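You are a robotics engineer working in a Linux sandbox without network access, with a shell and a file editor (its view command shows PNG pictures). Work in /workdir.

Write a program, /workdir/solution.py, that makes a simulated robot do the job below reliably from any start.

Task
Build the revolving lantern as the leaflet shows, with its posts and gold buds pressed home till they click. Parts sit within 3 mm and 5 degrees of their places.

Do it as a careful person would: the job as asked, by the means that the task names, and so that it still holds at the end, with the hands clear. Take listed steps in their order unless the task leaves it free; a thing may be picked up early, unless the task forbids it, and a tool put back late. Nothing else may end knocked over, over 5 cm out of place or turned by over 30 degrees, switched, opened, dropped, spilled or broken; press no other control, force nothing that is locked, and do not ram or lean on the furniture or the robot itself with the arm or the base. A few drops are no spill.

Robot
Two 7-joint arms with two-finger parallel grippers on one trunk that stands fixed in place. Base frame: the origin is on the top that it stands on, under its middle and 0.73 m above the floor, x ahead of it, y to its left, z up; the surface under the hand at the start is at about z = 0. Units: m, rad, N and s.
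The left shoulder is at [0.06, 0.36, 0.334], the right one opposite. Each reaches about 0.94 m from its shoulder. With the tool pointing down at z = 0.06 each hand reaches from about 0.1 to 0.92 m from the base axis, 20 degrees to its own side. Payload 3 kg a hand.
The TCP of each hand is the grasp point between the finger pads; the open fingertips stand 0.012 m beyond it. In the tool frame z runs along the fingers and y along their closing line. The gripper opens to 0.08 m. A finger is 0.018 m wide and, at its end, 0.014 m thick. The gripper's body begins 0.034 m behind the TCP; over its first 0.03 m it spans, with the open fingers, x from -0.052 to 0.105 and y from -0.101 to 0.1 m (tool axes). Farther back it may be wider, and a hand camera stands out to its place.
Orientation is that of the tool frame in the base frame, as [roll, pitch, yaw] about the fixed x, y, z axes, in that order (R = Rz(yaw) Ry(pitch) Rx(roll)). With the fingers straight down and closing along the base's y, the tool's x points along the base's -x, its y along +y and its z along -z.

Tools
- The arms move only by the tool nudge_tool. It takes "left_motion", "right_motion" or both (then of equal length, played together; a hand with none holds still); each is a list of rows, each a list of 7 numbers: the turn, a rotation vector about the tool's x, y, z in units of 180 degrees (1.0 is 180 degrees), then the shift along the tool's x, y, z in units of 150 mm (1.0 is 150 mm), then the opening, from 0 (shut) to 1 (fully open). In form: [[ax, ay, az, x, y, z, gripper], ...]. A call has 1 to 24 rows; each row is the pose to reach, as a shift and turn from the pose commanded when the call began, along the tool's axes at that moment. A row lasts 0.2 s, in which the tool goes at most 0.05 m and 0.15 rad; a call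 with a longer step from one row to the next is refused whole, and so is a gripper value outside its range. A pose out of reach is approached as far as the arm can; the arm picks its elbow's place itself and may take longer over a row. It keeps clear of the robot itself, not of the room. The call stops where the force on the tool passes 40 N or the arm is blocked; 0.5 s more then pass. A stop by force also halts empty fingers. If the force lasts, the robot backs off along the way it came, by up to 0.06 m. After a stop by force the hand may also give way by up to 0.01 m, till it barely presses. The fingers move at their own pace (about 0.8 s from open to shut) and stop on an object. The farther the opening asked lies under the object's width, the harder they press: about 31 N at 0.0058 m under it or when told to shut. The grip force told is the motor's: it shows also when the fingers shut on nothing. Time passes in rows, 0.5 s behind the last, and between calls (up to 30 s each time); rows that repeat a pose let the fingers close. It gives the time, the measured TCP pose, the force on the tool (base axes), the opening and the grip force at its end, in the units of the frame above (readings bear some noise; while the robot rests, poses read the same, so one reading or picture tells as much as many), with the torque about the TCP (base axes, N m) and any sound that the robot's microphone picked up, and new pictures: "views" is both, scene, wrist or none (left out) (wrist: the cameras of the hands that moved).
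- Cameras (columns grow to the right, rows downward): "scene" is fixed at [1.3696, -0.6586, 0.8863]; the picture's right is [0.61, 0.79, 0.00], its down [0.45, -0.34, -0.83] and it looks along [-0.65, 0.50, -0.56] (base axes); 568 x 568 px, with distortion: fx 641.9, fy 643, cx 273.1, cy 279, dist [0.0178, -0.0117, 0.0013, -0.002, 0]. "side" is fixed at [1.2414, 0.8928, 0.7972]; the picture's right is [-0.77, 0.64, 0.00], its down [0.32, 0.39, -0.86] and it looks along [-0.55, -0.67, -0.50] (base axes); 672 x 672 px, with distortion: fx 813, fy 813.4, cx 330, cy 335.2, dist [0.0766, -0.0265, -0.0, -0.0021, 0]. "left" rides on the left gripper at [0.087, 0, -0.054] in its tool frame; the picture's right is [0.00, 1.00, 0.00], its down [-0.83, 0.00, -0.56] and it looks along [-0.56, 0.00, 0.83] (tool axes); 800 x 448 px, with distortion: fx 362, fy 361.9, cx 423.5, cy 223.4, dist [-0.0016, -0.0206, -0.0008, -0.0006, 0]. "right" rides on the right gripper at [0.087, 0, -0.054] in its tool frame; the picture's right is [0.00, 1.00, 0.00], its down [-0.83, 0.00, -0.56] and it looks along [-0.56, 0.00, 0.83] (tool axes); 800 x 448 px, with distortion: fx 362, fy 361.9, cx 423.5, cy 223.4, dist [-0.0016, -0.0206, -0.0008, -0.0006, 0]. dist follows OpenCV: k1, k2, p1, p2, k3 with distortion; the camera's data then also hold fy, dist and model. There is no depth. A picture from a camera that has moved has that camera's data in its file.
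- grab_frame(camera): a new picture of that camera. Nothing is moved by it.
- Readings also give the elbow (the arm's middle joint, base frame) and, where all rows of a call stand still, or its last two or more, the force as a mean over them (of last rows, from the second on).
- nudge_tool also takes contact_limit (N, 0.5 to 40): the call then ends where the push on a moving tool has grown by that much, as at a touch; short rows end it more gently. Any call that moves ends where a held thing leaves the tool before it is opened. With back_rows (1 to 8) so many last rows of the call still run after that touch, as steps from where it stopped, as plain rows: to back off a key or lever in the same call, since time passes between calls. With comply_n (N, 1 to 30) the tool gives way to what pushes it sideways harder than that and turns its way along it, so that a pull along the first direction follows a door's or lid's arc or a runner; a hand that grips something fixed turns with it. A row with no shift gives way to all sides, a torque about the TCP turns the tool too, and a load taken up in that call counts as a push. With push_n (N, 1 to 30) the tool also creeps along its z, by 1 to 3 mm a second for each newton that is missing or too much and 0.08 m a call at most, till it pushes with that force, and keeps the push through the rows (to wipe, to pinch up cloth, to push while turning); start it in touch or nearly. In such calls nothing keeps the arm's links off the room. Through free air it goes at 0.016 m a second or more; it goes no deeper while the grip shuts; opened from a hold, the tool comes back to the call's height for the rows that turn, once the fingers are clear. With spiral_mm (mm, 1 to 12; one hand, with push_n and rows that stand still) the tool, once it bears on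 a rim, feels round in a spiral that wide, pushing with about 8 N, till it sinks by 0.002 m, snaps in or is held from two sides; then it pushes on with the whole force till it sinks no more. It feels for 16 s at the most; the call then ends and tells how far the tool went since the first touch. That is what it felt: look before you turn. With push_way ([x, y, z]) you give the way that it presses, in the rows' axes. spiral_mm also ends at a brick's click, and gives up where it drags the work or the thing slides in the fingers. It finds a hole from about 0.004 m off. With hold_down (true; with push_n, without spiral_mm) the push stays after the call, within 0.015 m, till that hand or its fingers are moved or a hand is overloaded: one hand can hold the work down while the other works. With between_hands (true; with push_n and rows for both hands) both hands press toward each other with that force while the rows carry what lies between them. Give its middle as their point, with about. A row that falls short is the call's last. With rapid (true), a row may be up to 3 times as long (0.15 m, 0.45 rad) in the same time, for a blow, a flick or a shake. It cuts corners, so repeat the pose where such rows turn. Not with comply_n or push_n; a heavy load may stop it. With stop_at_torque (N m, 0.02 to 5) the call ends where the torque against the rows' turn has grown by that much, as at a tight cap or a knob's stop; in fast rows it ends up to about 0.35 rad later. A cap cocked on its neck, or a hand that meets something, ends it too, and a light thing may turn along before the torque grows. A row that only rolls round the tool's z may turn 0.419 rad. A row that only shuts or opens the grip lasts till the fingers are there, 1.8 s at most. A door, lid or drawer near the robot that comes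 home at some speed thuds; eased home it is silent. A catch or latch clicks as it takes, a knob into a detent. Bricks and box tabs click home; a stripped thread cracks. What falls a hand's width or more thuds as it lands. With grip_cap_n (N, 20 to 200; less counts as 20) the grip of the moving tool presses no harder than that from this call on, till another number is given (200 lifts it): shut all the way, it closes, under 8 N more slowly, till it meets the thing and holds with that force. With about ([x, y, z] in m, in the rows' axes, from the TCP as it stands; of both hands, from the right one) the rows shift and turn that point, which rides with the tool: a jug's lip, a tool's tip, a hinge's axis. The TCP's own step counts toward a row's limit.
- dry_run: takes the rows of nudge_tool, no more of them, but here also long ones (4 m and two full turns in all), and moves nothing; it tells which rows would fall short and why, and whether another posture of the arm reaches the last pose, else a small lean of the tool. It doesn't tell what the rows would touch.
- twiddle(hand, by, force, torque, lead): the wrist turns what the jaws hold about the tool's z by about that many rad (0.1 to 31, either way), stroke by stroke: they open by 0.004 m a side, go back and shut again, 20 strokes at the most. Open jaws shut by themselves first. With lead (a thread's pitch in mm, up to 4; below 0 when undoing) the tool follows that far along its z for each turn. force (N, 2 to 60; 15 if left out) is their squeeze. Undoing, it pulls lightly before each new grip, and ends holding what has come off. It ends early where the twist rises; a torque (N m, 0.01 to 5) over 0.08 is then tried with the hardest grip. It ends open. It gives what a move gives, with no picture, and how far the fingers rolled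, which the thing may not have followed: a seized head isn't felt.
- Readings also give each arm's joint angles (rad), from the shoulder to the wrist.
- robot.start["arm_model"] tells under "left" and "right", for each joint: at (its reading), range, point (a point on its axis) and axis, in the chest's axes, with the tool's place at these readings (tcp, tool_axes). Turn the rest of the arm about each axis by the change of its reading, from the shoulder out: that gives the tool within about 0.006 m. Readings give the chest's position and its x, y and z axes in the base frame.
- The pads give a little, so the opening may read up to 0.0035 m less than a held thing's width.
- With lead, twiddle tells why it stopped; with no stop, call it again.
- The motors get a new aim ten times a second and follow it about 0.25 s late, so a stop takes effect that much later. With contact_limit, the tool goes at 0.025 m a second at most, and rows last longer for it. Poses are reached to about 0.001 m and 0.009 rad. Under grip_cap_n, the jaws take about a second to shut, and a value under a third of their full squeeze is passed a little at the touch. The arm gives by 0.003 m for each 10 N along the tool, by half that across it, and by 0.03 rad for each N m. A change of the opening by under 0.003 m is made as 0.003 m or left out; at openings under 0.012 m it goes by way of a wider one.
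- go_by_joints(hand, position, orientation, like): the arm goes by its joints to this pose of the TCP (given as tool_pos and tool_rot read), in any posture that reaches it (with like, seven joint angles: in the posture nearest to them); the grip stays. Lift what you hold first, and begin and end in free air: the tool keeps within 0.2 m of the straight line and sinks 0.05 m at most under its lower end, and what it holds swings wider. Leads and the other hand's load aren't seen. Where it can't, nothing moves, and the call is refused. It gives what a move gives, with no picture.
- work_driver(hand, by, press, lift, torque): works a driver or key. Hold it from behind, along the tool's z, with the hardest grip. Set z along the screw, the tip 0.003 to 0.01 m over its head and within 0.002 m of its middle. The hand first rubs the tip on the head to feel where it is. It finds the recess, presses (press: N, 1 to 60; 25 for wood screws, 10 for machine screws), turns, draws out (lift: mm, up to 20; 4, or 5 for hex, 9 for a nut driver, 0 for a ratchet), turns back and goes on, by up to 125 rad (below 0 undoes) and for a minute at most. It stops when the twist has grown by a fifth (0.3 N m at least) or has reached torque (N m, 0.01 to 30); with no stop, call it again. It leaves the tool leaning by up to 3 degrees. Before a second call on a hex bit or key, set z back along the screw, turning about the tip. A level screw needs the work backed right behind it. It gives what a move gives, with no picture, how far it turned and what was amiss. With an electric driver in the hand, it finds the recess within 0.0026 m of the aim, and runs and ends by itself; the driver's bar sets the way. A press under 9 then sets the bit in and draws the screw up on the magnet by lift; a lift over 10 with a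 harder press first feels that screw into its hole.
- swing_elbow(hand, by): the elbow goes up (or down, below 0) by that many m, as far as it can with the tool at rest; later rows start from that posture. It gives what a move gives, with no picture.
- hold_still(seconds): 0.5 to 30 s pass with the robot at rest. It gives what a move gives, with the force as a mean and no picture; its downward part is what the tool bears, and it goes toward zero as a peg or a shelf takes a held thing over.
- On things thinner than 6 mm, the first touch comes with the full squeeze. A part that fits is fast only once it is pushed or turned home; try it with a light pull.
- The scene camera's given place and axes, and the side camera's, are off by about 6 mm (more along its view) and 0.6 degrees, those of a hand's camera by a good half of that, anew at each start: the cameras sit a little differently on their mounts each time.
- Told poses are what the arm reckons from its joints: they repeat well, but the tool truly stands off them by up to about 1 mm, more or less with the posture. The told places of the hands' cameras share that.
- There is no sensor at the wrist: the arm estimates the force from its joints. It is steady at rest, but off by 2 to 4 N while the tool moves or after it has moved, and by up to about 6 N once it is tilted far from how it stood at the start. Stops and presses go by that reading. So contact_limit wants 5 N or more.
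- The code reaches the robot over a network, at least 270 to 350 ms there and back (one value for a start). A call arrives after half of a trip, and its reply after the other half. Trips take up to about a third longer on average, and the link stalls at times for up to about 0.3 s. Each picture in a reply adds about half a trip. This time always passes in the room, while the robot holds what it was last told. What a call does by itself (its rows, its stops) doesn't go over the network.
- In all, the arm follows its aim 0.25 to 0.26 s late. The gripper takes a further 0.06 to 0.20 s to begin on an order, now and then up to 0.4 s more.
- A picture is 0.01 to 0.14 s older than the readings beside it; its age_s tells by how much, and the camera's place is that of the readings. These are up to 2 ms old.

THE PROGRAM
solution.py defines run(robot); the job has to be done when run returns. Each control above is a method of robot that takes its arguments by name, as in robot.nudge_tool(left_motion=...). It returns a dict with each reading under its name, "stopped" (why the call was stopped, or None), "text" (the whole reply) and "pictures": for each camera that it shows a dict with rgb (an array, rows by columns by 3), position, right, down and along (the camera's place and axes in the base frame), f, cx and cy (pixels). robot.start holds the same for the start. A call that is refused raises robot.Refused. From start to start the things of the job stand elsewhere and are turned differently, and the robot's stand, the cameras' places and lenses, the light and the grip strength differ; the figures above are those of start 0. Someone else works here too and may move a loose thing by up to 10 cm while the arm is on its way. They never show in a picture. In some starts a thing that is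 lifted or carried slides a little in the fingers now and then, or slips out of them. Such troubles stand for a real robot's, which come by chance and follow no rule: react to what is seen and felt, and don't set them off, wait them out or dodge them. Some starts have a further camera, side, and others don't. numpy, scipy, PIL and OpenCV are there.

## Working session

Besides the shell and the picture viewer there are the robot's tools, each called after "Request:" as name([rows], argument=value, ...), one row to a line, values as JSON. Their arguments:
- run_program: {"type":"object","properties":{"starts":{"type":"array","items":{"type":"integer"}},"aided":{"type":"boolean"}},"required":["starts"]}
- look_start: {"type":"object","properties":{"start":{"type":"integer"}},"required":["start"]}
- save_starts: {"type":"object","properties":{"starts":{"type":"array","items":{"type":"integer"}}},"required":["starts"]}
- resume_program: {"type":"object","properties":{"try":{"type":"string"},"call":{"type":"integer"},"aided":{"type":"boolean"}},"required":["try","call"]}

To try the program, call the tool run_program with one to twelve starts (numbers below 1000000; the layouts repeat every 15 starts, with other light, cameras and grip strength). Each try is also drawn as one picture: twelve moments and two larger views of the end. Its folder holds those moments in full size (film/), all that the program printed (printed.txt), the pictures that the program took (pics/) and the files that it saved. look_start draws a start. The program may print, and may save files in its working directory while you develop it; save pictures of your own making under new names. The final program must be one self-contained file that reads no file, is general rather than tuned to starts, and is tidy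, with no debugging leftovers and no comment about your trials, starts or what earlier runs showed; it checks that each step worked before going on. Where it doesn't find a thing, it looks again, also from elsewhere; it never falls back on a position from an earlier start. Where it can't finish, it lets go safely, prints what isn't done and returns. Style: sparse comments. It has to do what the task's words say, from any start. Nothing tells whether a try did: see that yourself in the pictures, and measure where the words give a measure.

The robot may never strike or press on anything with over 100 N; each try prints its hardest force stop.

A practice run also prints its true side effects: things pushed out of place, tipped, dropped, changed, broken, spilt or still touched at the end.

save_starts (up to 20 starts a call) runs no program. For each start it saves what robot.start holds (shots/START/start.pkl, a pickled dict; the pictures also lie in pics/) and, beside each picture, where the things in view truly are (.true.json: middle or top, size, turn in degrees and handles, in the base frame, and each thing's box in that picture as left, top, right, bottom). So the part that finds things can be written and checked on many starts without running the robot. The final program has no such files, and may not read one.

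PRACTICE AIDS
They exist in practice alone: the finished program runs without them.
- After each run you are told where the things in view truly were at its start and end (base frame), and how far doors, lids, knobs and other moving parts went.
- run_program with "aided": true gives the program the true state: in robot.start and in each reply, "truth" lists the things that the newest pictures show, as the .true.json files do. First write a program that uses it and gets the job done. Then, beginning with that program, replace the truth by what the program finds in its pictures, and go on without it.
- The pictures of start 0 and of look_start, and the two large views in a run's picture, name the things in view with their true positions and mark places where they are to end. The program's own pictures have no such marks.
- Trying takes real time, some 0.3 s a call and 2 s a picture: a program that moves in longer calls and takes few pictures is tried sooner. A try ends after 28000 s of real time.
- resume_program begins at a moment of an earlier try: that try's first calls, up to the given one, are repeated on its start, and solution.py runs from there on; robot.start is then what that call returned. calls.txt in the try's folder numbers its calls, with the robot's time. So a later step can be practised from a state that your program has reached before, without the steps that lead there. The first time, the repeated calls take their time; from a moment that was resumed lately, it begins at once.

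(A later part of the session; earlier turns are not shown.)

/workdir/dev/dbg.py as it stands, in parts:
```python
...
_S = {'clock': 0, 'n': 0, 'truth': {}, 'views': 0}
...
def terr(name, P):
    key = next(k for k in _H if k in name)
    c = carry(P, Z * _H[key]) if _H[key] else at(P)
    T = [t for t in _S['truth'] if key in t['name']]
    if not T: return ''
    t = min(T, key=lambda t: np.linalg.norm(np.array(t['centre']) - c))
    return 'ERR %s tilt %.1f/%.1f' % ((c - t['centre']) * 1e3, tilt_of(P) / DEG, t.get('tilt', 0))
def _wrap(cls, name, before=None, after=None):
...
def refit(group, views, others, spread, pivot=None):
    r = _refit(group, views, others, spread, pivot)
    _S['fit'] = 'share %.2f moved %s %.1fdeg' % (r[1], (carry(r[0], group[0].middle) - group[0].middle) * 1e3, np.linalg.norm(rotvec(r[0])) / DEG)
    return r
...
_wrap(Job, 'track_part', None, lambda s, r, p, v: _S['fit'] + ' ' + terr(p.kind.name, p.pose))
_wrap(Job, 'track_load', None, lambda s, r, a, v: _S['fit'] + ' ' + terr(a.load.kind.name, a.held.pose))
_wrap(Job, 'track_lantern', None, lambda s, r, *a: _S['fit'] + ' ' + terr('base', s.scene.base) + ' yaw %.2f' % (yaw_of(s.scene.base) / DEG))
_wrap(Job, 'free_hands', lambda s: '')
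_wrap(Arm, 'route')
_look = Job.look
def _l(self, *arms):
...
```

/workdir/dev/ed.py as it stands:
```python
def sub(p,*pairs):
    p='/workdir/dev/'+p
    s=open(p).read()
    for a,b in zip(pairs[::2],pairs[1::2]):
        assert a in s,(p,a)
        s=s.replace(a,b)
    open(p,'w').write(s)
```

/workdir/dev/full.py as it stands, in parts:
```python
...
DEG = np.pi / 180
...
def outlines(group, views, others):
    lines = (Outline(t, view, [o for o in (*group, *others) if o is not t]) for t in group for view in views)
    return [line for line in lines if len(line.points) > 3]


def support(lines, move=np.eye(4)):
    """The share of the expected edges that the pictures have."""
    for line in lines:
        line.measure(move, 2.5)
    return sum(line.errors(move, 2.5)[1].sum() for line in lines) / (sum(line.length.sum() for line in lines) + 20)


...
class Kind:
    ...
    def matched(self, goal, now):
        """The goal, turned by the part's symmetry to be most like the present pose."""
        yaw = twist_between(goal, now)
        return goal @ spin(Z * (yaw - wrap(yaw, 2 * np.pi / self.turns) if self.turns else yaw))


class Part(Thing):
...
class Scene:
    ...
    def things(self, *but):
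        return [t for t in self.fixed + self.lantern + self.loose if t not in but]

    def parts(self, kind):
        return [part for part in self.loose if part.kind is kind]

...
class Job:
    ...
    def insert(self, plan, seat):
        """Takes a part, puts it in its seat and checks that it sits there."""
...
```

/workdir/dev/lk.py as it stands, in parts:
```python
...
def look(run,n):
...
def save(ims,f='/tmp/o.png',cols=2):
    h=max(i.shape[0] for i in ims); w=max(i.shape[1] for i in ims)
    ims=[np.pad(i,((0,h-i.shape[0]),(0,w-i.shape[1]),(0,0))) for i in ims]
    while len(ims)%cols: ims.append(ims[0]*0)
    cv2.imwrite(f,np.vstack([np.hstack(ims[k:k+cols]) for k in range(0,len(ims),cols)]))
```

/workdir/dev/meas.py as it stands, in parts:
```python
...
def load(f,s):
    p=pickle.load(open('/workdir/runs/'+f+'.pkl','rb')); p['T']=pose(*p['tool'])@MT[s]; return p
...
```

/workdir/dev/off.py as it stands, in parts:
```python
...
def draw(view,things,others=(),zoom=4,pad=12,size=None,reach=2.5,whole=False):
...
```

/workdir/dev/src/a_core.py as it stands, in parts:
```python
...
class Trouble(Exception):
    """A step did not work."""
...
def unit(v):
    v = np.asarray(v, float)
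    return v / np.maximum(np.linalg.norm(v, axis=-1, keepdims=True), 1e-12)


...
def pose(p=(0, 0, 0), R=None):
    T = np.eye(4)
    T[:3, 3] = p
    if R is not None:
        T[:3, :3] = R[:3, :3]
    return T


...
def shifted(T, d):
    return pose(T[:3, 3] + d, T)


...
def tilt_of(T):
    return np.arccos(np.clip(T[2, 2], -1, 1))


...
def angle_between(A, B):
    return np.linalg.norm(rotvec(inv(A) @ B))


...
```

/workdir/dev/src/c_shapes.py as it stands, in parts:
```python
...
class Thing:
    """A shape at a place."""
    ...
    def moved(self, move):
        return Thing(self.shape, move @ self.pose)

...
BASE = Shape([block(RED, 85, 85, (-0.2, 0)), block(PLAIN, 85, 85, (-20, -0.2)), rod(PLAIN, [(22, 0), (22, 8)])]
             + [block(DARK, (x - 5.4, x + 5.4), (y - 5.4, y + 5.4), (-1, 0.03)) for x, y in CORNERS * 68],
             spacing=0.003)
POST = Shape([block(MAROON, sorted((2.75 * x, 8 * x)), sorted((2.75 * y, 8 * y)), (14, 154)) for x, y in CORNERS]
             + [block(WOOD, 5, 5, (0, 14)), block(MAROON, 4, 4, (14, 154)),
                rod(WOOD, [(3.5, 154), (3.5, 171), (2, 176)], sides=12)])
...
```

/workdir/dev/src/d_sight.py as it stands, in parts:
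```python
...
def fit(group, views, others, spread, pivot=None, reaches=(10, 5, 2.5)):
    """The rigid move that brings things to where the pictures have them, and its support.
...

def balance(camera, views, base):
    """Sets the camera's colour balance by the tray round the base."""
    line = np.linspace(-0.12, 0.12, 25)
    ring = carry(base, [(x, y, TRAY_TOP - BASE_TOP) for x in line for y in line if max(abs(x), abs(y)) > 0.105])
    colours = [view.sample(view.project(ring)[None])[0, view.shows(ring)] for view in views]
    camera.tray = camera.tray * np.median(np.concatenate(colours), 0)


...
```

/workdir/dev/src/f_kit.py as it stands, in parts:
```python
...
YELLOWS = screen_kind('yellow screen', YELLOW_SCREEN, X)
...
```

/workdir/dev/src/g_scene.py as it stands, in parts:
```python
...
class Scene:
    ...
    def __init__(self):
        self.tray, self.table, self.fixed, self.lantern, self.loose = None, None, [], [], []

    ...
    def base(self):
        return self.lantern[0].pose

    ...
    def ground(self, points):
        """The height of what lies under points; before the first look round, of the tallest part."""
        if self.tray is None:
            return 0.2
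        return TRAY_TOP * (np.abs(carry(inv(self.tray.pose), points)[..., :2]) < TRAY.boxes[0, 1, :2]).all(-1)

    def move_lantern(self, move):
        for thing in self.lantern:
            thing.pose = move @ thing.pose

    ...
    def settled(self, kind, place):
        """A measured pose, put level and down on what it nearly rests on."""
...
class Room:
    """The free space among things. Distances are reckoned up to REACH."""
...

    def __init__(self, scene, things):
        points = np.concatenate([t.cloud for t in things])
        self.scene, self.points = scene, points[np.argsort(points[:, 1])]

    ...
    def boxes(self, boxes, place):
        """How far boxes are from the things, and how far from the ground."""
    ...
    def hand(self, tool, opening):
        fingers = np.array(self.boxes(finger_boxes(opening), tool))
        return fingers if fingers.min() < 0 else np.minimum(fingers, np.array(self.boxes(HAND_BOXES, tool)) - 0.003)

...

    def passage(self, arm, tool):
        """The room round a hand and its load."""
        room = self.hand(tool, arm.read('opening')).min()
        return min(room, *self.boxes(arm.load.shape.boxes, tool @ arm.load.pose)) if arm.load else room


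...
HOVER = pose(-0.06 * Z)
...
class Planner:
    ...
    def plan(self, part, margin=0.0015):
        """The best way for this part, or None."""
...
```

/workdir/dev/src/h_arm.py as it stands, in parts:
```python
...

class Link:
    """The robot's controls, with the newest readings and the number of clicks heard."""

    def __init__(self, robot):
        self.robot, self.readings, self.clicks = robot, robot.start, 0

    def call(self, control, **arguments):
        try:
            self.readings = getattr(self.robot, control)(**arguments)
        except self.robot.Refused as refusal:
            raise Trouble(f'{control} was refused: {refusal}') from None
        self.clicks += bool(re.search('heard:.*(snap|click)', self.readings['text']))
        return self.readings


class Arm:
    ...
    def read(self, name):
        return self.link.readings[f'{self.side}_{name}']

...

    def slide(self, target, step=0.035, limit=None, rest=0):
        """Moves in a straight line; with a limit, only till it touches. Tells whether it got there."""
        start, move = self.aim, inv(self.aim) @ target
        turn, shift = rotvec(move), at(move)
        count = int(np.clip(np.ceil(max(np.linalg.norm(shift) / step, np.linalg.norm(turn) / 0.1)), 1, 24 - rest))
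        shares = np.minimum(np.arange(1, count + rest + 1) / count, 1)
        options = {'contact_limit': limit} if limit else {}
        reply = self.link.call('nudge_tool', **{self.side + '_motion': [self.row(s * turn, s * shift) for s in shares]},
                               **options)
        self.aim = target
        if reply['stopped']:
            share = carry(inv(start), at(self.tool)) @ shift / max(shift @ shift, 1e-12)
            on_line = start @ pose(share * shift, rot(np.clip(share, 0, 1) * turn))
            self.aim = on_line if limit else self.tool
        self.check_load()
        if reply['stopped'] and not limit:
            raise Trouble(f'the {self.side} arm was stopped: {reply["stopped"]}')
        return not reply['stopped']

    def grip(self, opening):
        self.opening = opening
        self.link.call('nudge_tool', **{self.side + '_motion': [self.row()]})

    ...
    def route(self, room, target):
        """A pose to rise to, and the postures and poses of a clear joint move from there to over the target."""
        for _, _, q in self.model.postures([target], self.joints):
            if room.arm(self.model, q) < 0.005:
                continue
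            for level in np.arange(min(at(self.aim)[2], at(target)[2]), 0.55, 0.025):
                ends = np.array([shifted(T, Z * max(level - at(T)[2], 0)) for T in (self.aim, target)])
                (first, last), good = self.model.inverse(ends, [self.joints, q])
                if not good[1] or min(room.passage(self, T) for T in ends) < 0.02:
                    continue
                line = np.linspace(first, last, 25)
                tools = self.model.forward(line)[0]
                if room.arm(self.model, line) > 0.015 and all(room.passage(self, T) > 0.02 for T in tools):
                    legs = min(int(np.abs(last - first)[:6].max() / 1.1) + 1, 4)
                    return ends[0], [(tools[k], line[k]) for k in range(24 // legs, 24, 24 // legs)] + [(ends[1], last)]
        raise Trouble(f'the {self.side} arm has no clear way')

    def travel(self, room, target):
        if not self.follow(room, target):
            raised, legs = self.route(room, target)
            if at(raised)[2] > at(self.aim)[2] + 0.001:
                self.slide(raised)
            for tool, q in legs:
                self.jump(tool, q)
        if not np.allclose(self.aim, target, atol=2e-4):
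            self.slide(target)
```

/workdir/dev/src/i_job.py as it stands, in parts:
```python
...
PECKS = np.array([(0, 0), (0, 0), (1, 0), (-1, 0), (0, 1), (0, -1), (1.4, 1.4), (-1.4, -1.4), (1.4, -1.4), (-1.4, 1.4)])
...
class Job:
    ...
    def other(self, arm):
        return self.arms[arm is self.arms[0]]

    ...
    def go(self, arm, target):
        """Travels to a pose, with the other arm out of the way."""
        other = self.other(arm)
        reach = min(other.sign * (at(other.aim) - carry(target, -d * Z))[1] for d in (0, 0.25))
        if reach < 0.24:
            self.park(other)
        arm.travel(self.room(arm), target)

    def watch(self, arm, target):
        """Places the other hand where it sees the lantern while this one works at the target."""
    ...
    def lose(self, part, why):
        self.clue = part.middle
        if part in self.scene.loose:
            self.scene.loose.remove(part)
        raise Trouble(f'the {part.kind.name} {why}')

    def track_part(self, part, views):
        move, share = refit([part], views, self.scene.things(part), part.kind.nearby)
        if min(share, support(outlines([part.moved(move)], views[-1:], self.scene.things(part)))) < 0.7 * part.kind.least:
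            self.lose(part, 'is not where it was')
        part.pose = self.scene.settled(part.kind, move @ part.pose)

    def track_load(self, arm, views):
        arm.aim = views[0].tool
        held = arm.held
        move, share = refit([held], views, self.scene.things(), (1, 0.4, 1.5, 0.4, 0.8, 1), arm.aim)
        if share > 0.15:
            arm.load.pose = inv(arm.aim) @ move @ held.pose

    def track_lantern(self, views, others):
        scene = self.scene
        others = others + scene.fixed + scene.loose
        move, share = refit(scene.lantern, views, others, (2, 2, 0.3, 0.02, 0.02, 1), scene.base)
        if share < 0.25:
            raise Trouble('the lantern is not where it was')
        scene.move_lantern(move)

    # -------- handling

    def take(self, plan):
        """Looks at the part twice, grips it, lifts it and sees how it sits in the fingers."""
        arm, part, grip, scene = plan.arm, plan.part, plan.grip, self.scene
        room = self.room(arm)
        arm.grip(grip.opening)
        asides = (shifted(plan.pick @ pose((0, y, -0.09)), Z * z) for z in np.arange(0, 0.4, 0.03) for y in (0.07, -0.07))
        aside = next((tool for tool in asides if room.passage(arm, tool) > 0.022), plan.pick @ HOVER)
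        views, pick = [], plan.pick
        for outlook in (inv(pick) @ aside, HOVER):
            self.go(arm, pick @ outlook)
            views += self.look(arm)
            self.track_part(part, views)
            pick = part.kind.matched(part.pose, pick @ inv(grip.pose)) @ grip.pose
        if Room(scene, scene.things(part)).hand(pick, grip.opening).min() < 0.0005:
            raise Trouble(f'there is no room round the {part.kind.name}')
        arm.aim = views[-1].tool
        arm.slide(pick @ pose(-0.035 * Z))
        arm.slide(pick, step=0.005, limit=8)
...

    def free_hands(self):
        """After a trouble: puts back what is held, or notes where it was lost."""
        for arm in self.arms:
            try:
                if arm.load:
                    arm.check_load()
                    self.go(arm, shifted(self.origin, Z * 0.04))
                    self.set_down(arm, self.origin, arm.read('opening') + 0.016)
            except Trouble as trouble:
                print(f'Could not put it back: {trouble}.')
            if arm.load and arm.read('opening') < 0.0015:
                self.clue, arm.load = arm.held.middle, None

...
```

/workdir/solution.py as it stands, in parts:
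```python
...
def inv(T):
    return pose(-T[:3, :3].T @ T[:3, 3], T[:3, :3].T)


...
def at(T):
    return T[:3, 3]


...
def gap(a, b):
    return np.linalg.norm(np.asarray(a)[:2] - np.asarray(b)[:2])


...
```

```bash
cd /workdir && cat > /tmp/a.py <<'E'
import sys; sys.path.insert(0,'/workdir/dev')
from lk import *
np.set_printoptions(precision=1)
def ortho(P): return pose(at(P),Rotation.from_matrix(P[:3,:3]).as_matrix())
ims=[]
for run,n in (('015_start7',263),('015_start7',279),('015_start11',257)):
    sc,V,held,tr=look(run,n)
    for t in sc.things(): t.pose=ortho(t.pose)
    p=min(sc.parts(YELLOWS),key=lambda p:gap(p.middle,at(V[0].tool)))
    for v in V:
        L=outlines([p],[v],sc.things(p)); print(n,sum(len(l.points) for l in L),support(L),[l.length.sum() for l in L])
        ims.append(draw(v,[p],sc.things(p),size=560,pad=30))
    print(p.middle*1e3,[t['centre'] for t in tr if 'yellow' in t['name']])
save(ims,cols=2)
E
python /tmp/a.py | cut -c1-200
```

```text
263 9 0.04603230734513179 [np.float64(52.822355284744916)]
[ 409.8 -417.8   84. ] [[0.41, -0.417, 0.086], [0.41, -0.307, 0.086]]
279 35 0.7695688856494225 [np.float64(239.76969429623549)]
[ 410.3 -306.    85.7] [[0.41, -0.417, 0.086], [0.41, -0.307, 0.086]]
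257 62 0.5799206424204617 [np.float64(521.8791156863352)]
257 117 0.5937568251166663 [np.float64(271.49911045816805)]
[406.5  55.9 110.6] [[0.41, -0.317, 0.086], [0.406, 0.055, 0.11]]
```

View /tmp/o.png

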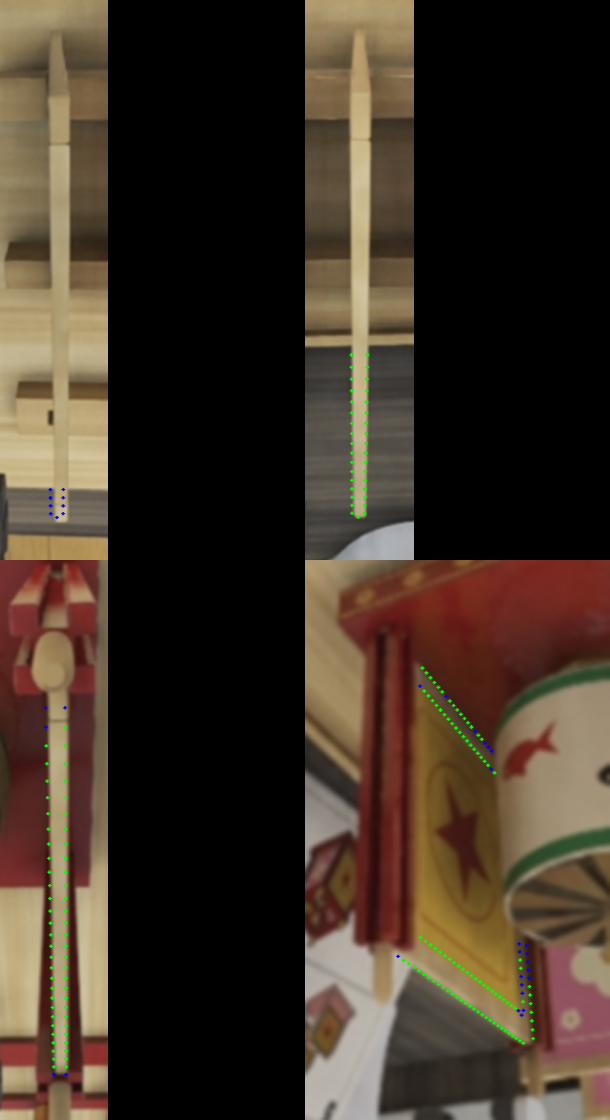

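```bash
cd /workdir/dev && python - <<'E'
from ed import sub
sub('src/d_sight.py','''def balance(''','''def register(view, group, others, pivot):
    """Corrects a view's pose by things whose places are known."""
    move, share = fit(group, [view], others, (1, 1, 1, 0.2, 0.2, 0.2), pivot, (4, 2.5))
    if share > 0.25:
        view.tool = inv(move) @ view.tool


def balance(''')
sub('src/g_scene.py','''    def __init__(self, scene, things):
        points = np.concatenate([t.cloud for t in things])
''','''    def __init__(self, scene, things):
        points = np.concatenate([t.cloud for t in things])
''','''    def passage(self, arm, tool):
        """The room round a hand and its load."""
        room = self.hand(tool, arm.read('opening')).min()
        return min(room, *self.boxes(arm.load.shape.boxes, tool @ arm.load.pose)) if arm.load else room
''','''    def passage(self, arm, tool, floor=0):
        """The room round a hand and its load, which have to stay that far over the ground."""
        room = self.hand(tool, arm.read('opening'))
        if arm.load:
            room = np.minimum(room, self.boxes(arm.load.shape.boxes, tool @ arm.load.pose))
        return min(room[0], room[1] - floor)
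''')
sub('src/h_arm.py','def slide(self, target, step=0.035,','def slide(self, target, step=0.012,',
'''if not good[1] or min(room.passage(self, T) for T in ends) < 0.02:''','''if not good[1] or min(room.passage(self, T, FLOOR) for T in ends) < 0.02:''',
'''all(room.passage(self, T) > 0.02 for T in tools)''','''all(room.passage(self, T, FLOOR) > 0.02 for T in tools)''',
'self.slide(raised)','self.slide(raised, step=0.03)',
'''class Link:''','''FLOOR = 0.11  # fast moves stay above any part that may have been moved


class Link:''',
'''    def grip(self, opening):''','''    def descend(self, target):
        """Comes to the target from above, so that friction leaves the joints as it will on the way further down."""
        if at(self.aim)[2] < at(target)[2] + 0.008:
            self.slide(shifted(target, Z * 0.01))
        self.slide(target, step=0.005)

    def grip(self, opening):''')
s=open('src/i_job.py').read()
a=s.index('    def track_part'); b=s.index('    def free_hands')
s=s[:a]+'''    def track_part(self, part, views):
        others = self.scene.things(part)
        move, share = refit([part], views, others, part.kind.nearby)
        newest = outlines([part.moved(move)], views[-1:], others)
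        newest_share = support(newest)
        if sum(line.length.sum() for line in newest) > 120:
            share = min(share, newest_share)
        if share < 0.7 * part.kind.least:
            self.lose(part, 'is not where it was')
        part.pose = self.scene.settled(part.kind, move @ part.pose)

    def track_load(self, arm, views):
        """Measures how the load sits in the fingers; gives its pose in the views."""
        tool = views[0].tool
        held = arm.load.moved(tool)
        move, share = refit([held], views, self.scene.things(), (1, 0.4, 1.5, 0.4, 0.8, 1), tool)
        if share > 0.15:
            arm.load.pose = inv(tool) @ move @ held.pose
        return tool @ arm.load.pose

    def track_lantern(self, views, others, seat):
        """Measures where the lantern stands, and makes the views agree with it round the seat."""
        scene = self.scene
        others = others + scene.fixed + scene.loose
        move, share = refit(scene.lantern, views, others, (2, 2, 0.3, 0.02, 0.02, 1), scene.base)
        if share < 0.25:
            raise Trouble('the lantern is not where it was')
        scene.move_lantern(move)
        firm = [thing for thing in scene.lantern if thing.shape in (BASE, POST)]
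        for view in views:
            register(view, firm, others + scene.lantern[len(firm):], scene.base @ seat)

    # -------- handling

    def take(self, plan):
        """Looks at the part twice, grips it, lifts it and sees how it sits in the fingers."""
        arm, part, grip, scene = plan.arm, plan.part, plan.grip, self.scene
        room = self.room(arm)
        arm.grip(grip.opening)
        asides = (shifted(plan.pick @ pose((0, y, -0.09)), Z * z) for z in np.arange(0, 0.4, 0.03) for y in (0.07, -0.07))
        aside = next((tool for tool in asides if room.passage(arm, tool) > 0.022), plan.pick @ HOVER)
        views, pick = [], plan.pick
        for outlook in (inv(pick) @ aside, HOVER):
            self.go(arm, pick @ outlook)
            views += self.look(arm)
            self.track_part(part, views)
            pick = part.kind.matched(part.pose, pick @ inv(grip.pose)) @ grip.pose
        if Room(scene, scene.things(part)).hand(pick, grip.opening).min() < 0.0005:
            raise Trouble(f'there is no room round the {part.kind.name}')
        arm.slide(pick @ pose(-0.035 * Z))
        arm.slide(pick, step=0.005, limit=8)
        if np.linalg.norm(at(arm.tool) - at(pick)) > 0.003:
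            arm.slide(pick @ HOVER)
            raise Trouble(f'the fingers met something at the {part.kind.name}')
        off = at(inv(arm.tool) @ pick) * (1, 0, 1)
        arm.grip(0)
        if not max(grip.width - 0.009, 0.0015) < arm.read('opening') < grip.width + 0.004:
            arm.grip(grip.opening)
            arm.slide(pick @ HOVER)
            self.lose(part, 'was not caught')
        scene.loose.remove(part)
        arm.load, self.origin = Part(part.kind, pose(off) @ inv(grip.pose)), pick
        arm.slide(shifted(pick, Z * 0.06), step=0.008)
        self.track_load(arm, self.look(arm))

    def let_go(self, arm, opening):
        """Opens the fingers and draws them back; gives the part as it was left."""
        part = Part(arm.load.kind, arm.tool @ arm.load.pose)
        arm.load = None
        self.scene.loose.append(part)
        arm.grip(opening)
        arm.slide(arm.aim @ HOVER)
        return part

    def set_down(self, arm, tool, opening):
        arm.slide(shifted(tool, -Z * 0.008), step=0.003, limit=6)
        part = self.let_go(arm, opening)
        part.pose = self.scene.settled(part.kind, part.pose)

    def shift(self, plan):
        """Moves a part to another resting place."""
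        arm, tool = plan.arm, plan.place
        self.take(plan)
        self.go(arm, shifted(tool, Z * 0.03))
        if tilt_of(plan.goal) < DEG:
            seen = self.track_load(arm, self.look(arm))
            true = plan.part.kind.matched(plan.goal, seen) @ inv(seen) @ arm.aim
            if self.room(arm).hand(true, plan.grip.opening).min() > 0.001:
                tool = true
                arm.slide(shifted(tool, Z * 0.025))
        self.set_down(arm, tool, plan.grip.opening)

    def line_up(self, arm, seat):
        """Brings the load over its seat, by both cameras; gives the aim at which it would be seated."""
        kind = arm.load.kind
        for _ in range(5):
            views = self.look(arm, self.other(arm))
            self.track_lantern(views, [arm.held], seat)
            seen = self.track_load(arm, views)
            goal = kind.matched(self.scene.base @ seat, seen)
            off = at(goal) + Z * kind.lead - at(seen)
            if np.linalg.norm(off * (1, 1, 0.3)) < 0.0006 and angle_between(goal, seen) < DEG:
                return shifted(arm.aim, at(goal) - at(seen))
            tool = goal @ inv(seen) @ arm.aim
            arm.descend(shifted(tool, Z * kind.lead))
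        return tool

    def enter(self, arm, tool):
        """Lowers the load till it touches; tells whether it has found its way in."""
        kind = arm.load.kind
        arm.slide(shifted(tool, Z * (0.002 if kind.clicks else -0.005)), step=0.003, limit=7)
        return at(arm.tool)[2] - at(tool)[2] < kind.entered

    def press_home(self, arm, tool):
        """Presses till it clicks. The arm gives away from its shoulder, so the aim leans toward that."""
        way = -Z - 0.2 * unit((at(tool) - arm.model.points[0]) * (1, 1, 0))
        for depth in (0.009, 0.016):
            if not self.link.clicked:
                arm.slide(shifted(tool, way * depth), step=0.003, limit=36, rest=2)
                arm.slide(shifted(tool, Z * (at(arm.tool) - at(tool))[2]), step=0.005)
        return self.link.clicked

    def insert(self, plan, seat):
        """Takes a part, puts it in its seat and checks that it sits there."""
        arm, kind, scene = plan.arm, plan.part.kind, self.scene
        self.take(plan)
        self.watch(arm, plan.place)
        self.go(arm, shifted(plan.place, Z * (kind.lead + 0.012)))
        self.link.clicked = False
        for peck in PECKS:
            tool = shifted(self.line_up(arm, seat), scene.base[:3, :2] @ peck * 0.0013)
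            if peck.any():
                arm.descend(shifted(tool, Z * kind.lead))
            if self.enter(arm, tool) and (not kind.clicks or self.press_home(arm, tool)):
                break
            arm.slide(shifted(tool, Z * (kind.lead + 0.01)), step=0.008)
        else:
            raise Trouble(f'the {kind.name} does not go in')
        part = self.let_go(arm, plan.grip.opening)
        if not kind.clicks:
            self.check_seated(arm, part, seat)
        scene.loose.remove(part)
        scene.lantern.append(Thing(kind.shape, kind.matched(scene.base @ seat, part.pose)))

    def check_seated(self, arm, part, seat):
        kind, scene = part.kind, self.scene
        views = self.look(arm, self.other(arm))
        self.track_lantern(views, [], seat)
        move, share = refit([part], views, scene.things(part), (0.7, 0.7, 1.5, 1, 1, 1))
        part.pose = move @ part.pose
        goal = Thing(kind.shape, kind.matched(scene.base @ seat, part.pose))
        if share < 0.5 * kind.least:
            self.lose(part, 'is not in its place')
        if np.linalg.norm(part.middle - goal.middle) > 0.003 or angle_between(goal.pose, part.pose) > 5 * DEG:
            raise Trouble(f'the {kind.name} does not sit right')

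'''+s[b:]
s=s.replace("self.go(arm, shifted(self.origin, Z * 0.04))","self.go(arm, shifted(self.origin, Z * 0.05))")
open('src/i_job.py','w').write(s)
sub('src/h_arm.py','''with the newest readings and the number of clicks heard''','''with the newest readings and whether a click was heard''',
'self.readings, self.clicks = robot, robot.start, 0','self.readings, self.clicked = robot, robot.start, False','self.clicks += bool','self.clicked |= bool')
sub('dbg.py',"_S['fit'] + ' ' + terr(a.load.kind.name, a.held.pose))","_S['fit'] + ' ' + terr(a.load.kind.name, r) + ' foot %s' % (at(inv(s.scene.base) @ r) * 1e3))",
"_wrap(Arm, 'route')","_wrap(Arm, 'route')\n_wrap(Job, 'check_seated', None, lambda s, r, a, p, seat: _S['fit'] + ' off %s ' % (at(inv(s.scene.base @ seat) @ p.pose) * 1e3) + terr(p.kind.name, p.pose))")
E
cd /workdir; dev/build.sh dev/dbg.py; cd dev; python t17.py 7 | tail -3
```

```text
  ins bud r 5.2 pick([475  21] y90 l0) place(y90 l0 z206)
  ins bud l 7.1 pick([600 257] y90 l0) place(y-105 l90 z204)
  t 19.5
```

Request:
run_program(starts=[7,0,11,10], aided=true)

```text
start 7: the program ran to its end; ended at 1122 s after 556 calls; force stops 0; side effects: none; picture: runs/016_start7/film.png
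truly, at the start (base frame, m): pivot lamp middle [0.615, -0.076, 0.068], turned 143.0 degrees; fish drum middle [0.407, 0.104, 0.065], turned -1.0 degrees; yellow screen middle [0.41, -0.417, 0.086], turned -180.0 degrees; yellow screen middle [0.41, -0.307, 0.086], turned -180.0 degrees; pink screen middle [0.41, -0.362, 0.086], turned -180.0 degrees; pink screen middle [0.41, -0.252, 0.086], turned -180.0 degrees; lantern top frame middle [0.427, 0.317, 0.029], turned 163.0 degrees; lantern post middle [0.55, -0.42, 0.102], turned 90.0 degrees; lantern post middle [0.55, -0.365, 0.102], turned 90.0 degrees; lantern post middle [0.55, -0.31, 0.102], turned 90.0 degrees; lantern post middle [0.55, -0.255, 0.102], turned 90.0 degrees; gold bud middle [0.6, 0.148, 0.023], turned -89.0 degrees; gold bud middle [0.6, 0.05, 0.023], turned 170.0 degrees; gold bud middle [0.466, 0.179, 0.023], turned 64.0 degrees; gold bud middle [0.688, 0.215, 0.011], turned 118.0 degrees; lantern base middle [0.475, -0.045, 0.03], turned 90.0 degrees
truly, at the end (base frame, m): pivot lamp middle [0.472, -0.049, 0.096], turned 68.0 degrees; fish drum middle [0.472, -0.049, 0.123], turned -16.0 degrees; yellow screen middle [0.54, -0.049, 0.11], turned -90.0 degrees; yellow screen middle [0.404, -0.049, 0.11], turned 90.0 degrees; pink screen middle [0.472, 0.019, 0.11], turned -180.0 degrees; pink screen middle [0.473, -0.117, 0.11], turned 180.0 degrees; lantern top frame middle [0.472, -0.05, 0.199], turned -180.0 degrees; lantern post middle [0.404, -0.117, 0.114], turned 90.0 degrees; lantern post middle [0.54, -0.117, 0.114], turned 90.0 degrees; lantern post middle [0.54, 0.019, 0.114], turned 91.0 degrees; lantern post middle [0.404, 0.019, 0.114], turned 90.0 degrees; gold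 bud middle [0.54, 0.019, 0.206], turned 60.0 degrees; gold bud middle [0.404, -0.117, 0.206], turned -89.0 degrees; gold bud middle [0.404, 0.019, 0.206], turned 89.0 degrees; gold bud middle [0.54, -0.117, 0.206], turned 165.0 degrees; lime middle [0.42, -0.73, 0.111], turned 100.0 degrees
Trying again: the yellow screen does not sit right.
Trying again: the left arm was stopped: stopped in row 3 (left hand): the arm was blocked (upper arm on something outside); the commanded pose is now the measured one.
The lantern is built.

start 0: the program ran to its end; ended at 836 s after 441 calls; force stops 0; side effects: none; picture: runs/016_start0/film.png
truly, at the start (base frame, m): pivot lamp middle [0.437, -0.207, 0.068], turned 63.0 degrees; fish drum middle [0.659, 0.014, 0.061], turned 60.0 degrees; yellow screen middle [0.41, -0.417, 0.086], turned -180.0 degrees; yellow screen middle [0.41, -0.307, 0.086], turned -180.0 degrees; pink screen middle [0.41, -0.362, 0.086], turned -180.0 degrees; pink screen middle [0.41, -0.252, 0.086], turned -180.0 degrees; lantern top frame middle [0.517, 0.361, 0.029], turned -104.0 degrees; lantern post middle [0.55, -0.42, 0.102], turned 90.0 degrees; lantern post middle [0.55, -0.365, 0.102], turned 90.0 degrees; lantern post middle [0.55, -0.31, 0.102], turned 90.0 degrees; lantern post middle [0.55, -0.255, 0.102], turned 90.0 degrees; gold bud middle [0.472, 0.082, 0.023], turned -91.0 degrees; gold bud middle [0.51, 0.152, 0.023], turned -105.0 degrees; gold bud middle [0.425, 0.111, 0.023], turned 107.0 degrees; gold bud middle [0.651, 0.223, 0.011], turned -154.0 degrees; lime middle [0.42, -0.73, 0.111], turned 100.0 degrees
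truly, at the end (base frame, m): pivot lamp middle [0.437, -0.207, 0.068], turned 63.0 degrees; fish drum middle [0.659, 0.014, 0.061], turned 60.0 degrees; yellow screen middle [0.41, -0.417, 0.086], turned -180.0 degrees; yellow screen middle [0.41, -0.307, 0.086], turned -180.0 degrees; pink screen middle [0.41, -0.362, 0.086], turned -180.0 degrees; pink screen middle [0.41, -0.252, 0.086], turned -180.0 degrees; lantern top frame middle [0.517, 0.361, 0.029], turned -104.0 degrees; lantern post middle [0.543, 0.023, 0.114], turned -179.0 degrees; lantern post middle [0.549, -0.288, 0.036], turned -17.0 degrees; lantern post middle [0.407, 0.023, 0.114], turned 91.0 degrees; lantern post middle [0.543, -0.113, 0.114], turned 92.0 degrees; gold bud middle [0.421, 0.215, 0.023], turned -90.0 degrees; gold bud middle [0.51, 0.152, 0.023], turned -105.0 degrees; gold bud middle [0.36, 0.157, 0.023], turned 89.0 degrees; gold bud middle [0.601, 0.176, 0.023], turned -134.0 degrees; lime middle [0.42, -0.73, 0.111], turned 100.0 degrees
Trying again: the post does not go in.
Trying again: the post is not where it was.
Trying again: the post is not where it was.
Trying again: no post is within reach.
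Trying again: no post is within reach.
Trying again: no post is within reach.
Trying again: no post is within reach.
Trying again: no post is within reach.
Trying again: no post is within reach.
Trying again: no post is within reach.
Stopped: the post could not be placed. Not placed: 1 x post, 1 x lamp, 1 x drum, 2 x yellow screen, 2 x pink screen, 1 x top frame, 4 x bud

start 11: the program ran to its end; ended at 1198 s after 611 calls; force stops 0; side effects: none; picture: runs/016_start11/film.png
truly, at the start (base frame, m): pivot lamp middle [0.355, -0.006, 0.068], turned -6.0 degrees; fish drum middle [0.383, 0.23, 0.065], turned -179.0 degrees; yellow screen middle [0.41, -0.317, 0.086], turned -180.0 degrees; yellow screen middle [0.41, -0.207, 0.086], turned -180.0 degrees; pink screen middle [0.41, -0.262, 0.086], turned -180.0 degrees; pink screen middle [0.41, -0.152, 0.086], turned -180.0 degrees; lantern top frame middle [0.42, 0.385, 0.029], turned 90.0 degrees; lantern post middle [0.55, -0.32, 0.102], turned 90.0 degrees; lantern post middle [0.55, -0.265, 0.102], turned 90.0 degrees; lantern post middle [0.55, -0.21, 0.102], turned 90.0 degrees; lantern post middle [0.55, -0.155, 0.102], turned 90.0 degrees; gold bud middle [0.651, 0.386, 0.011], turned -109.0 degrees; gold bud middle [0.62, 0.304, 0.023], turned 179.0 degrees; gold bud middle [0.605, 0.017, 0.023], turned 47.0 degrees; gold bud middle [0.475, 0.264, 0.023], turned -180.0 degrees; lantern base middle [0.475, 0.055, 0.03], turned 90.0 degrees
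truly, at the end (base frame, m): pivot lamp middle [0.475, 0.055, 0.096], turned 18.0 degrees; fish drum middle [0.475, 0.054, 0.123], turned -179.0 degrees; yellow screen middle [0.543, 0.056, 0.11], turned 90.0 degrees; yellow screen middle [0.406, 0.056, 0.11], turned 90.0 degrees; pink screen middle [0.475, 0.123, 0.11], turned 180.0 degrees; pink screen middle [0.475, -0.013, 0.11], turned -180.0 degrees; lantern top frame middle [0.475, 0.055, 0.199], turned 0.0 degrees; lantern post middle [0.407, 0.123, 0.114], turned -180.0 degrees; lantern post middle [0.407, -0.013, 0.114], turned 91.0 degrees; lantern post middle [0.543, -0.013, 0.114], turned 91.0 degrees; lantern post middle [0.543, 0.123, 0.114], turned 93.0 degrees; gold bud middle [0.543, 0.123, 0.206], turned -89.0 degrees; gold bud middle [0.543, -0.013, 0.206], turned -105.0 degrees; gold bud middle [0.407, 0.123, 0.206], turned 121.0 degrees; gold bud middle [0.465, 0.265, 0.023], turned -177.0 degrees; lime middle [0.42, -0.63, 0.111], turned 100.0 degrees
truly, parts that move: herb spinner crank turns from 0 (shut) to 360 (open) degrees: -0 at the start, -0 to -0 on the way, -0 at the end
Trying again: there is no room round the lamp.
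Trying again: the yellow screen is not where it was.
Trying again: the left arm has no clear way.
Trying again: the left arm has no clear way.
Trying again: the left arm has no clear way.
Trying again: the left arm has no clear way.
Trying again: the left arm has no clear way.
Trying again: the left arm has no clear way.
Trying again: the left arm has no clear way.
Trying again: the left arm has no clear way.
Stopped: the bud could not be placed. Not placed: 1 x bud

start 10: the program ran to its end; ended at 922 s after 454 calls; force stops 0; side effects: none; picture: runs/016_start10/film.png
truly, at the start (base frame, m): pivot lamp middle [0.588, -0.109, 0.068], turned 178.0 degrees; fish drum middle [0.4, 0.225, 0.065], turned 90.0 degrees; yellow screen middle [0.41, -0.317, 0.086], turned -180.0 degrees; yellow screen middle [0.41, -0.207, 0.086], turned -180.0 degrees; pink screen middle [0.41, -0.262, 0.086], turned -180.0 degrees; pink screen middle [0.41, -0.152, 0.086], turned -180.0 degrees; lantern top frame middle [0.462, 0.469, 0.029], turned 126.0 degrees; lantern post middle [0.55, -0.32, 0.102], turned 90.0 degrees; lantern post middle [0.55, -0.265, 0.102], turned 90.0 degrees; lantern post middle [0.55, -0.21, 0.102], turned 90.0 degrees; lantern post middle [0.55, -0.155, 0.102], turned 90.0 degrees; gold bud middle [0.466, 0.31, 0.023], turned -150.0 degrees; gold bud middle [0.5, 0.194, 0.023], turned -113.0 degrees; gold bud middle [0.673, 0.135, 0.01], turned -134.0 degrees; gold bud middle [0.504, 0.262, 0.023], turned -1.0 degrees; lantern base middle [0.475, 0.055, 0.03], turned 90.0 degrees
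truly, at the end (base frame, m): pivot lamp middle [0.475, 0.055, 0.096], turned -158.0 degrees; fish drum middle [0.475, 0.054, 0.123], turned 90.0 degrees; yellow screen middle [0.543, 0.054, 0.11], turned 90.0 degrees; yellow screen middle [0.406, 0.055, 0.11], turned 90.0 degrees; pink screen middle [0.474, 0.123, 0.11], turned -180.0 degrees; pink screen middle [0.475, -0.013, 0.11], turned 180.0 degrees; lantern top frame middle [0.475, 0.055, 0.199], turned 90.0 degrees; lantern post middle [0.407, 0.123, 0.114], turned -180.0 degrees; lantern post middle [0.407, -0.013, 0.114], turned 92.0 degrees; lantern post middle [0.543, -0.013, 0.114], turned 91.0 degrees; lantern post middle [0.543, 0.123, 0.114], turned 91.0 degrees; gold bud middle [0.466, 0.31, 0.023], turned -150.0 degrees; gold bud middle [0.599, 0.26, 0.023], turned 92.0 degrees; gold bud middle [0.6, 0.355, 0.022], turned 24.0 degrees; gold bud middle [0.407, 0.123, 0.206], turned 121.0 degrees; lime middle [0.42, -0.63, 0.111], turned 100.0 degrees
Trying again: the yellow screen is not where it was.
Trying again: the left arm has no clear way.
Trying again: the left arm has no clear way.
Trying again: the left arm has no clear way.
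Trying again: the left arm has no clear way.
Trying again: the left arm has no clear way.
Trying again: the left arm has no clear way.
Trying again: the left arm has no clear way.
Trying again: the left arm has no clear way.
Stopped: the bud could not be placed. Not placed: 3 x bud
```

```bash
cd /workdir
grep -n "insert\|nudge\|!\|check_seated\|shift" runs/016_start7/log.txt | cut -d: -f2- | grep -v "lim 8\|insert ->" | cut -c1-175
```

```text
  86  156.5  26.6 shift bud left cost 4.0 pick([595.2  50.7  26. ] y-170 l0) place([596.  255.4  26. ] y-159 l0)
 101  209.2  27.0       nudge_tool left lim 6 pos [596.1 255.2  26.1] F [ 1.6 -0.8  0.8] open 0.0308 stopped in row 13 (left hand): the force on the tool changed []
 103  212.3  31.3 insert post right cost 3.7 pick([ 549.8 -254.5  162.7] y91 l0) place([406.6  23.  172.7] y90 l0)
 128  259.2  32.8       nudge_tool right lim 7 pos [407.6  23.1 175.9] F [0.9 0.2 5.5] open 0.0159  []
 129  261.3  32.8       nudge_tool right lim 36 pos [407.3  23.4 174.7] F [-2.3 -2.2 24.9] open 0.0159  ['heard: snap']
 132  266.2  33.1 insert post right cost 3.8 pick([ 549.9 -309.6  162.5] y91 l0) place([542.3  23.4 172.7] y90 l0)
 149  299.4  34.3       nudge_tool right lim 7 pos [542.9  23.2 175.7] F [0.6 0.5 1.6] open 0.0159 stopped in row 8 (right hand): the force on the tool changed []
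 150  301.6  34.3       nudge_tool right lim 36 pos [543.1  23.4 174.7] F [-3.  -1.3 21.1] open 0.0159  ['heard: snap']
 153  306.2  34.5 insert post right cost 2.6 pick([ 549.9 -364.6  162.2] y92 l0) place([ 543.  -112.6  172.7] y90 l0)
 182  358.7  37.4       nudge_tool right lim 7 pos [ 543.5 -113.1  175.5] F [0.  0.8 2.2] open 0.0159 stopped in row 8 (right hand): the force on the tool changed []
 183  361.0  37.4       nudge_tool right lim 36 pos [ 542.9 -112.9  174.5] F [-2.7  0.1 23.9] open 0.0159  ['heard: snap']
 186  365.5  37.5 insert post right cost 2.1 pick([ 549.6 -419.5  161.5] y94 l0) place([ 407.  -112.7  172.2] y90 l0)
 203  398.7  39.1       nudge_tool right lim 7 pos [ 406.6 -112.6  175.8] F [-0.9  0.2  0.5] open 0.0159 stopped in row 8 (right hand): the force on the tool changed []
 204  401.0  39.1       nudge_tool right lim 36 pos [ 407.1 -112.3  174.5] F [-2.5 -0.7 26.2] open 0.0159  ['heard: snap']
 207  405.6  39.5 insert lamp right cost 2.9 pick([614.5 -75.7 109. ] y165 l0) place([475.  -44.9 136. ] y90 l0)
 228  448.5  41.5       nudge_tool right lim 7 pos [475.2 -43.7 137.4] F [0.5 1.1 2.1] open 0.0041 stopped in row 8 (right hand): the force on the tool changed []
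 231  452.9  42.1   check_seated -> share 0.55 moved [-0.2 -0.9 -0.5] 0.3deg off [ 0.1 -0.2 -0. ] ERR [-0.4 -0.6  0. ] tilt 0.4/0.0
 231  452.9  42.5 insert drum left cost 2.7 pick([406.9 104.  111. ] y-90 l0) place([474.7 -44.9 169.1] y-105 l0)
 255  501.8  45.1       nudge_tool left lim 7 pos [474.5 -46.2 168.6] F [2.4 1.  1.5] open 0.0149 stopped in row 24 (left hand): the force on the tool changed []
 258  506.1  45.8   check_seated -> share 0.55 moved [ 0.2  0.1 -0.3] 1.4deg off [0.7 0.2 0.7] ERR [-0.1  0.4  0.4] tilt 0.8/0.0
 258  506.1  45.9 insert yellow screen right cost 4.6 pick([ 410.1 -304.4  150.4] y-180 l2) place([406.9 -45.5 173.3] y90 l0)
 279  552.6  48.5       nudge_tool right lim 7 pos [407.1 -45.  173.9] F [-0.5  0.9  1. ] open 0.0041 stopped in row 24 (right hand): the force on the tool change []
 282  556.8  49.2   check_seated -> share 0.79 moved [-0.3  0.4 -1.3] 0.2deg off [0.2 0.2 2.5] ERR [-0.9  0.3  1.3] tilt 0.5/0.0
 282  556.8  49.3 insert yellow screen right cost 4.8 pick([ 410.4 -414.5  148.9] y0 l2) place([542.2 -45.1 171.8] y90 l0)
 302  599.6  52.2       nudge_tool right lim 7 pos [542.3 -43.9 169.9] F [-0.1  0.5  2.8] open 0.0041 stopped in row 24 (right hand): the force on the tool change []
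 305  603.8  53.0   ! check_seated the yellow screen does not sit right
 305  603.8  53.0   ! insert the yellow screen does not sit right
 305  603.8  53.1 insert yellow screen left cost 8.4 pick([542.7 -43.8 170.4] y-90 l0) place([542.4 -45.9 172.8] y-90 l0)
 326  651.5  55.9       nudge_tool left lim 7 pos [543.5 -44.4 173. ] F [2.9 0.8 1.2] open 0.0041 stopped in row 24 (left hand): the force on the tool changed []
 329  655.6  56.8   check_seated -> share 0.91 moved [ 0.  -0.  -0.4] 0.1deg off [-0.1 -0.7  1.7] ERR [0.6 0.9 1.8] tilt 0.2/0.0
 329  655.6  56.9 insert pink screen right cost 4.4 pick([ 410.  -249.5  149.8] y180 l3) place([ 475.  -113.4  173.1] y180 l0)
 355  710.7  60.8       nudge_tool right lim 7 pos [ 475.9 -112.8  174. ] F [0.9 1.1 1.3] open 0.0041 stopped in row 24 (right hand): the force on the tool change []
 358  715.1  61.7   check_seated -> share 0.84 moved [ 0.3 -0.1 -0.4] 0.2deg off [0.7 0.2 1.8] ERR [-0.7 -0.3  1.5] tilt 0.2/0.0
 358  715.1  61.8 insert pink screen right cost 4.7 pick([ 410.4 -359.3  150.3] y-180 l2) place([474.3  22.4 173.1] y-180 l0)
 382  766.7  65.9       nudge_tool right lim 7 pos [474.1  23.3 174.2] F [0.6 1.5 0.9] open 0.0041 stopped in row 24 (right hand): the force on the tool change []
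 385  771.1  66.8   check_seated -> share 0.86 moved [ 0.3  0.2 -0.3] 0.4deg off [-0.   0.7  1.6] ERR [-0.4  0.3  3.1] tilt 0.3/0.0
 385  771.1  67.0 insert top frame left cost 2.6 pick([426.8 317.1  36. ] y-107 l0) place([474.8 -45.6 207.3] y-90 l0)
 406  813.4  71.5       nudge_tool left lim 7 pos [475.2 -44.7 206.2] F [2.1 0.4 2.4] open 0.0211 stopped in row 12 (left hand): the force on the tool changed []
 409  817.6  73.0   check_seated -> share 0.45 moved [0.3 0.  0. ] 0.2deg off [ 0.5 -0.  -0.1] ERR [ 0.7 -0.3  0.2] tilt 0.1/0.0
 409  817.6  74.6 insert bud left cost 5.7 pick([464.7 179.2  26.6] y155 l0) place([406.2  25.9 205.1] y105 l90)
 430  865.6  77.6       nudge_tool left lim 7 pos [405.5  26.  206.3] F [7.3 3.7 1.5] open 0.0205  []
 431  867.6  77.6       nudge_tool left lim 36 pos [405.7  26.5 203.9] F [ 4.2  5.4 23.2] open 0.0205  ['heard: snap']
 434  872.6  78.8 insert bud left cost 5.8 pick([601.1 148.   26.6] y-0 l0) place([543.6  26.6 204.4] y75 l90)
 455  914.8  81.5       nudge_tool left lim 7 pos [544.2  26.5 205.5] F [8.2 2.9 1.8] open 0.0205  []
 456  916.8  81.5       nudge_tool left lim 36 pos [543.9  26.8 204. ] F [ 5.9  4.2 22.9] open 0.0205  ['heard: snap']
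 459  921.2  85.1 shift bud left cost 7.1 pick([689.5 215.5  17.1] y28 l0) place([475.   26.8 203.8] y90 l90)
 479  961.8  85.7       nudge_tool left lim 6 pos [475.7  27.6 203.7] F [9.8 3.1 1.7] open 0.0205 stopped in row 10 (left hand): the force on the tool changed []
 481  964.9  87.1 insert bud right cost 5.5 pick([475.5  21.1 205. ] y90 l0) place([ 543.4 -113.   206. ] y90 l0)
 499 1003.2  90.3       nudge_tool right lim 7 pos [ 542.7 -112.   208.5] F [1.2 0.7 1.5] open 0.0205  []
 500 1005.2  90.3       nudge_tool right lim 36 pos [ 543.1 -112.6  206.2] F [-2.9 -1.8 18.8] open 0.0205  ['heard: snap']
 503 1009.6  90.8 insert bud left cost 7.5 pick([600.8 256.3  29.1] y90 l0) place([ 405.4 -118.9  204.4] y-105 l90)
 523 1056.5  93.6       nudge_tool left lim 7 pos [ 405.7 -120.3  206.5] F [-0.4  0.6  5.1] open 0.0205  []
 524 1058.5  93.6       nudge_tool left lim 36 pos [ 405.3 -119.9  203.3] F [ 0.6 -2.3 26. ] open 0.0205  ['heard: snap']
 527 1062.6  93.6       nudge_tool left lim None pos [ 403.1 -135.4  205.2] F [ 0.5 -1.6  4.2] open 0.0343 stopped in row 3 (left hand): the arm was blocked (upper arm []
 527 1062.6  93.6   ! insert the left arm was stopped: stopped in row 3 (left hand): the arm was blocked (upper arm on something outside); the commanded pose is now the measur
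 527 1062.6  94.3 insert bud right cost 5.1 pick([ 407.5 -113.4  205.1] y90 l0) place([ 408.1 -114.   206.2] y90 l0)
 539 1086.9  94.6       nudge_tool right lim None pos [ 406.1 -113.7  264.9] F [ 0.8  1.5 -1.9] open 0.0213  ['heard: pop']
 549 1107.3  99.1       nudge_tool right lim 7 pos [ 404.4 -116.1  206.7] F [0.1 1.9 2.1] open 0.0213  []
 550 1109.3  99.1       nudge_tool right lim 36 pos [ 404.4 -116.6  205. ] F [-3.1 -1.4 23.1] open 0.0213  ['heard: snap']
```

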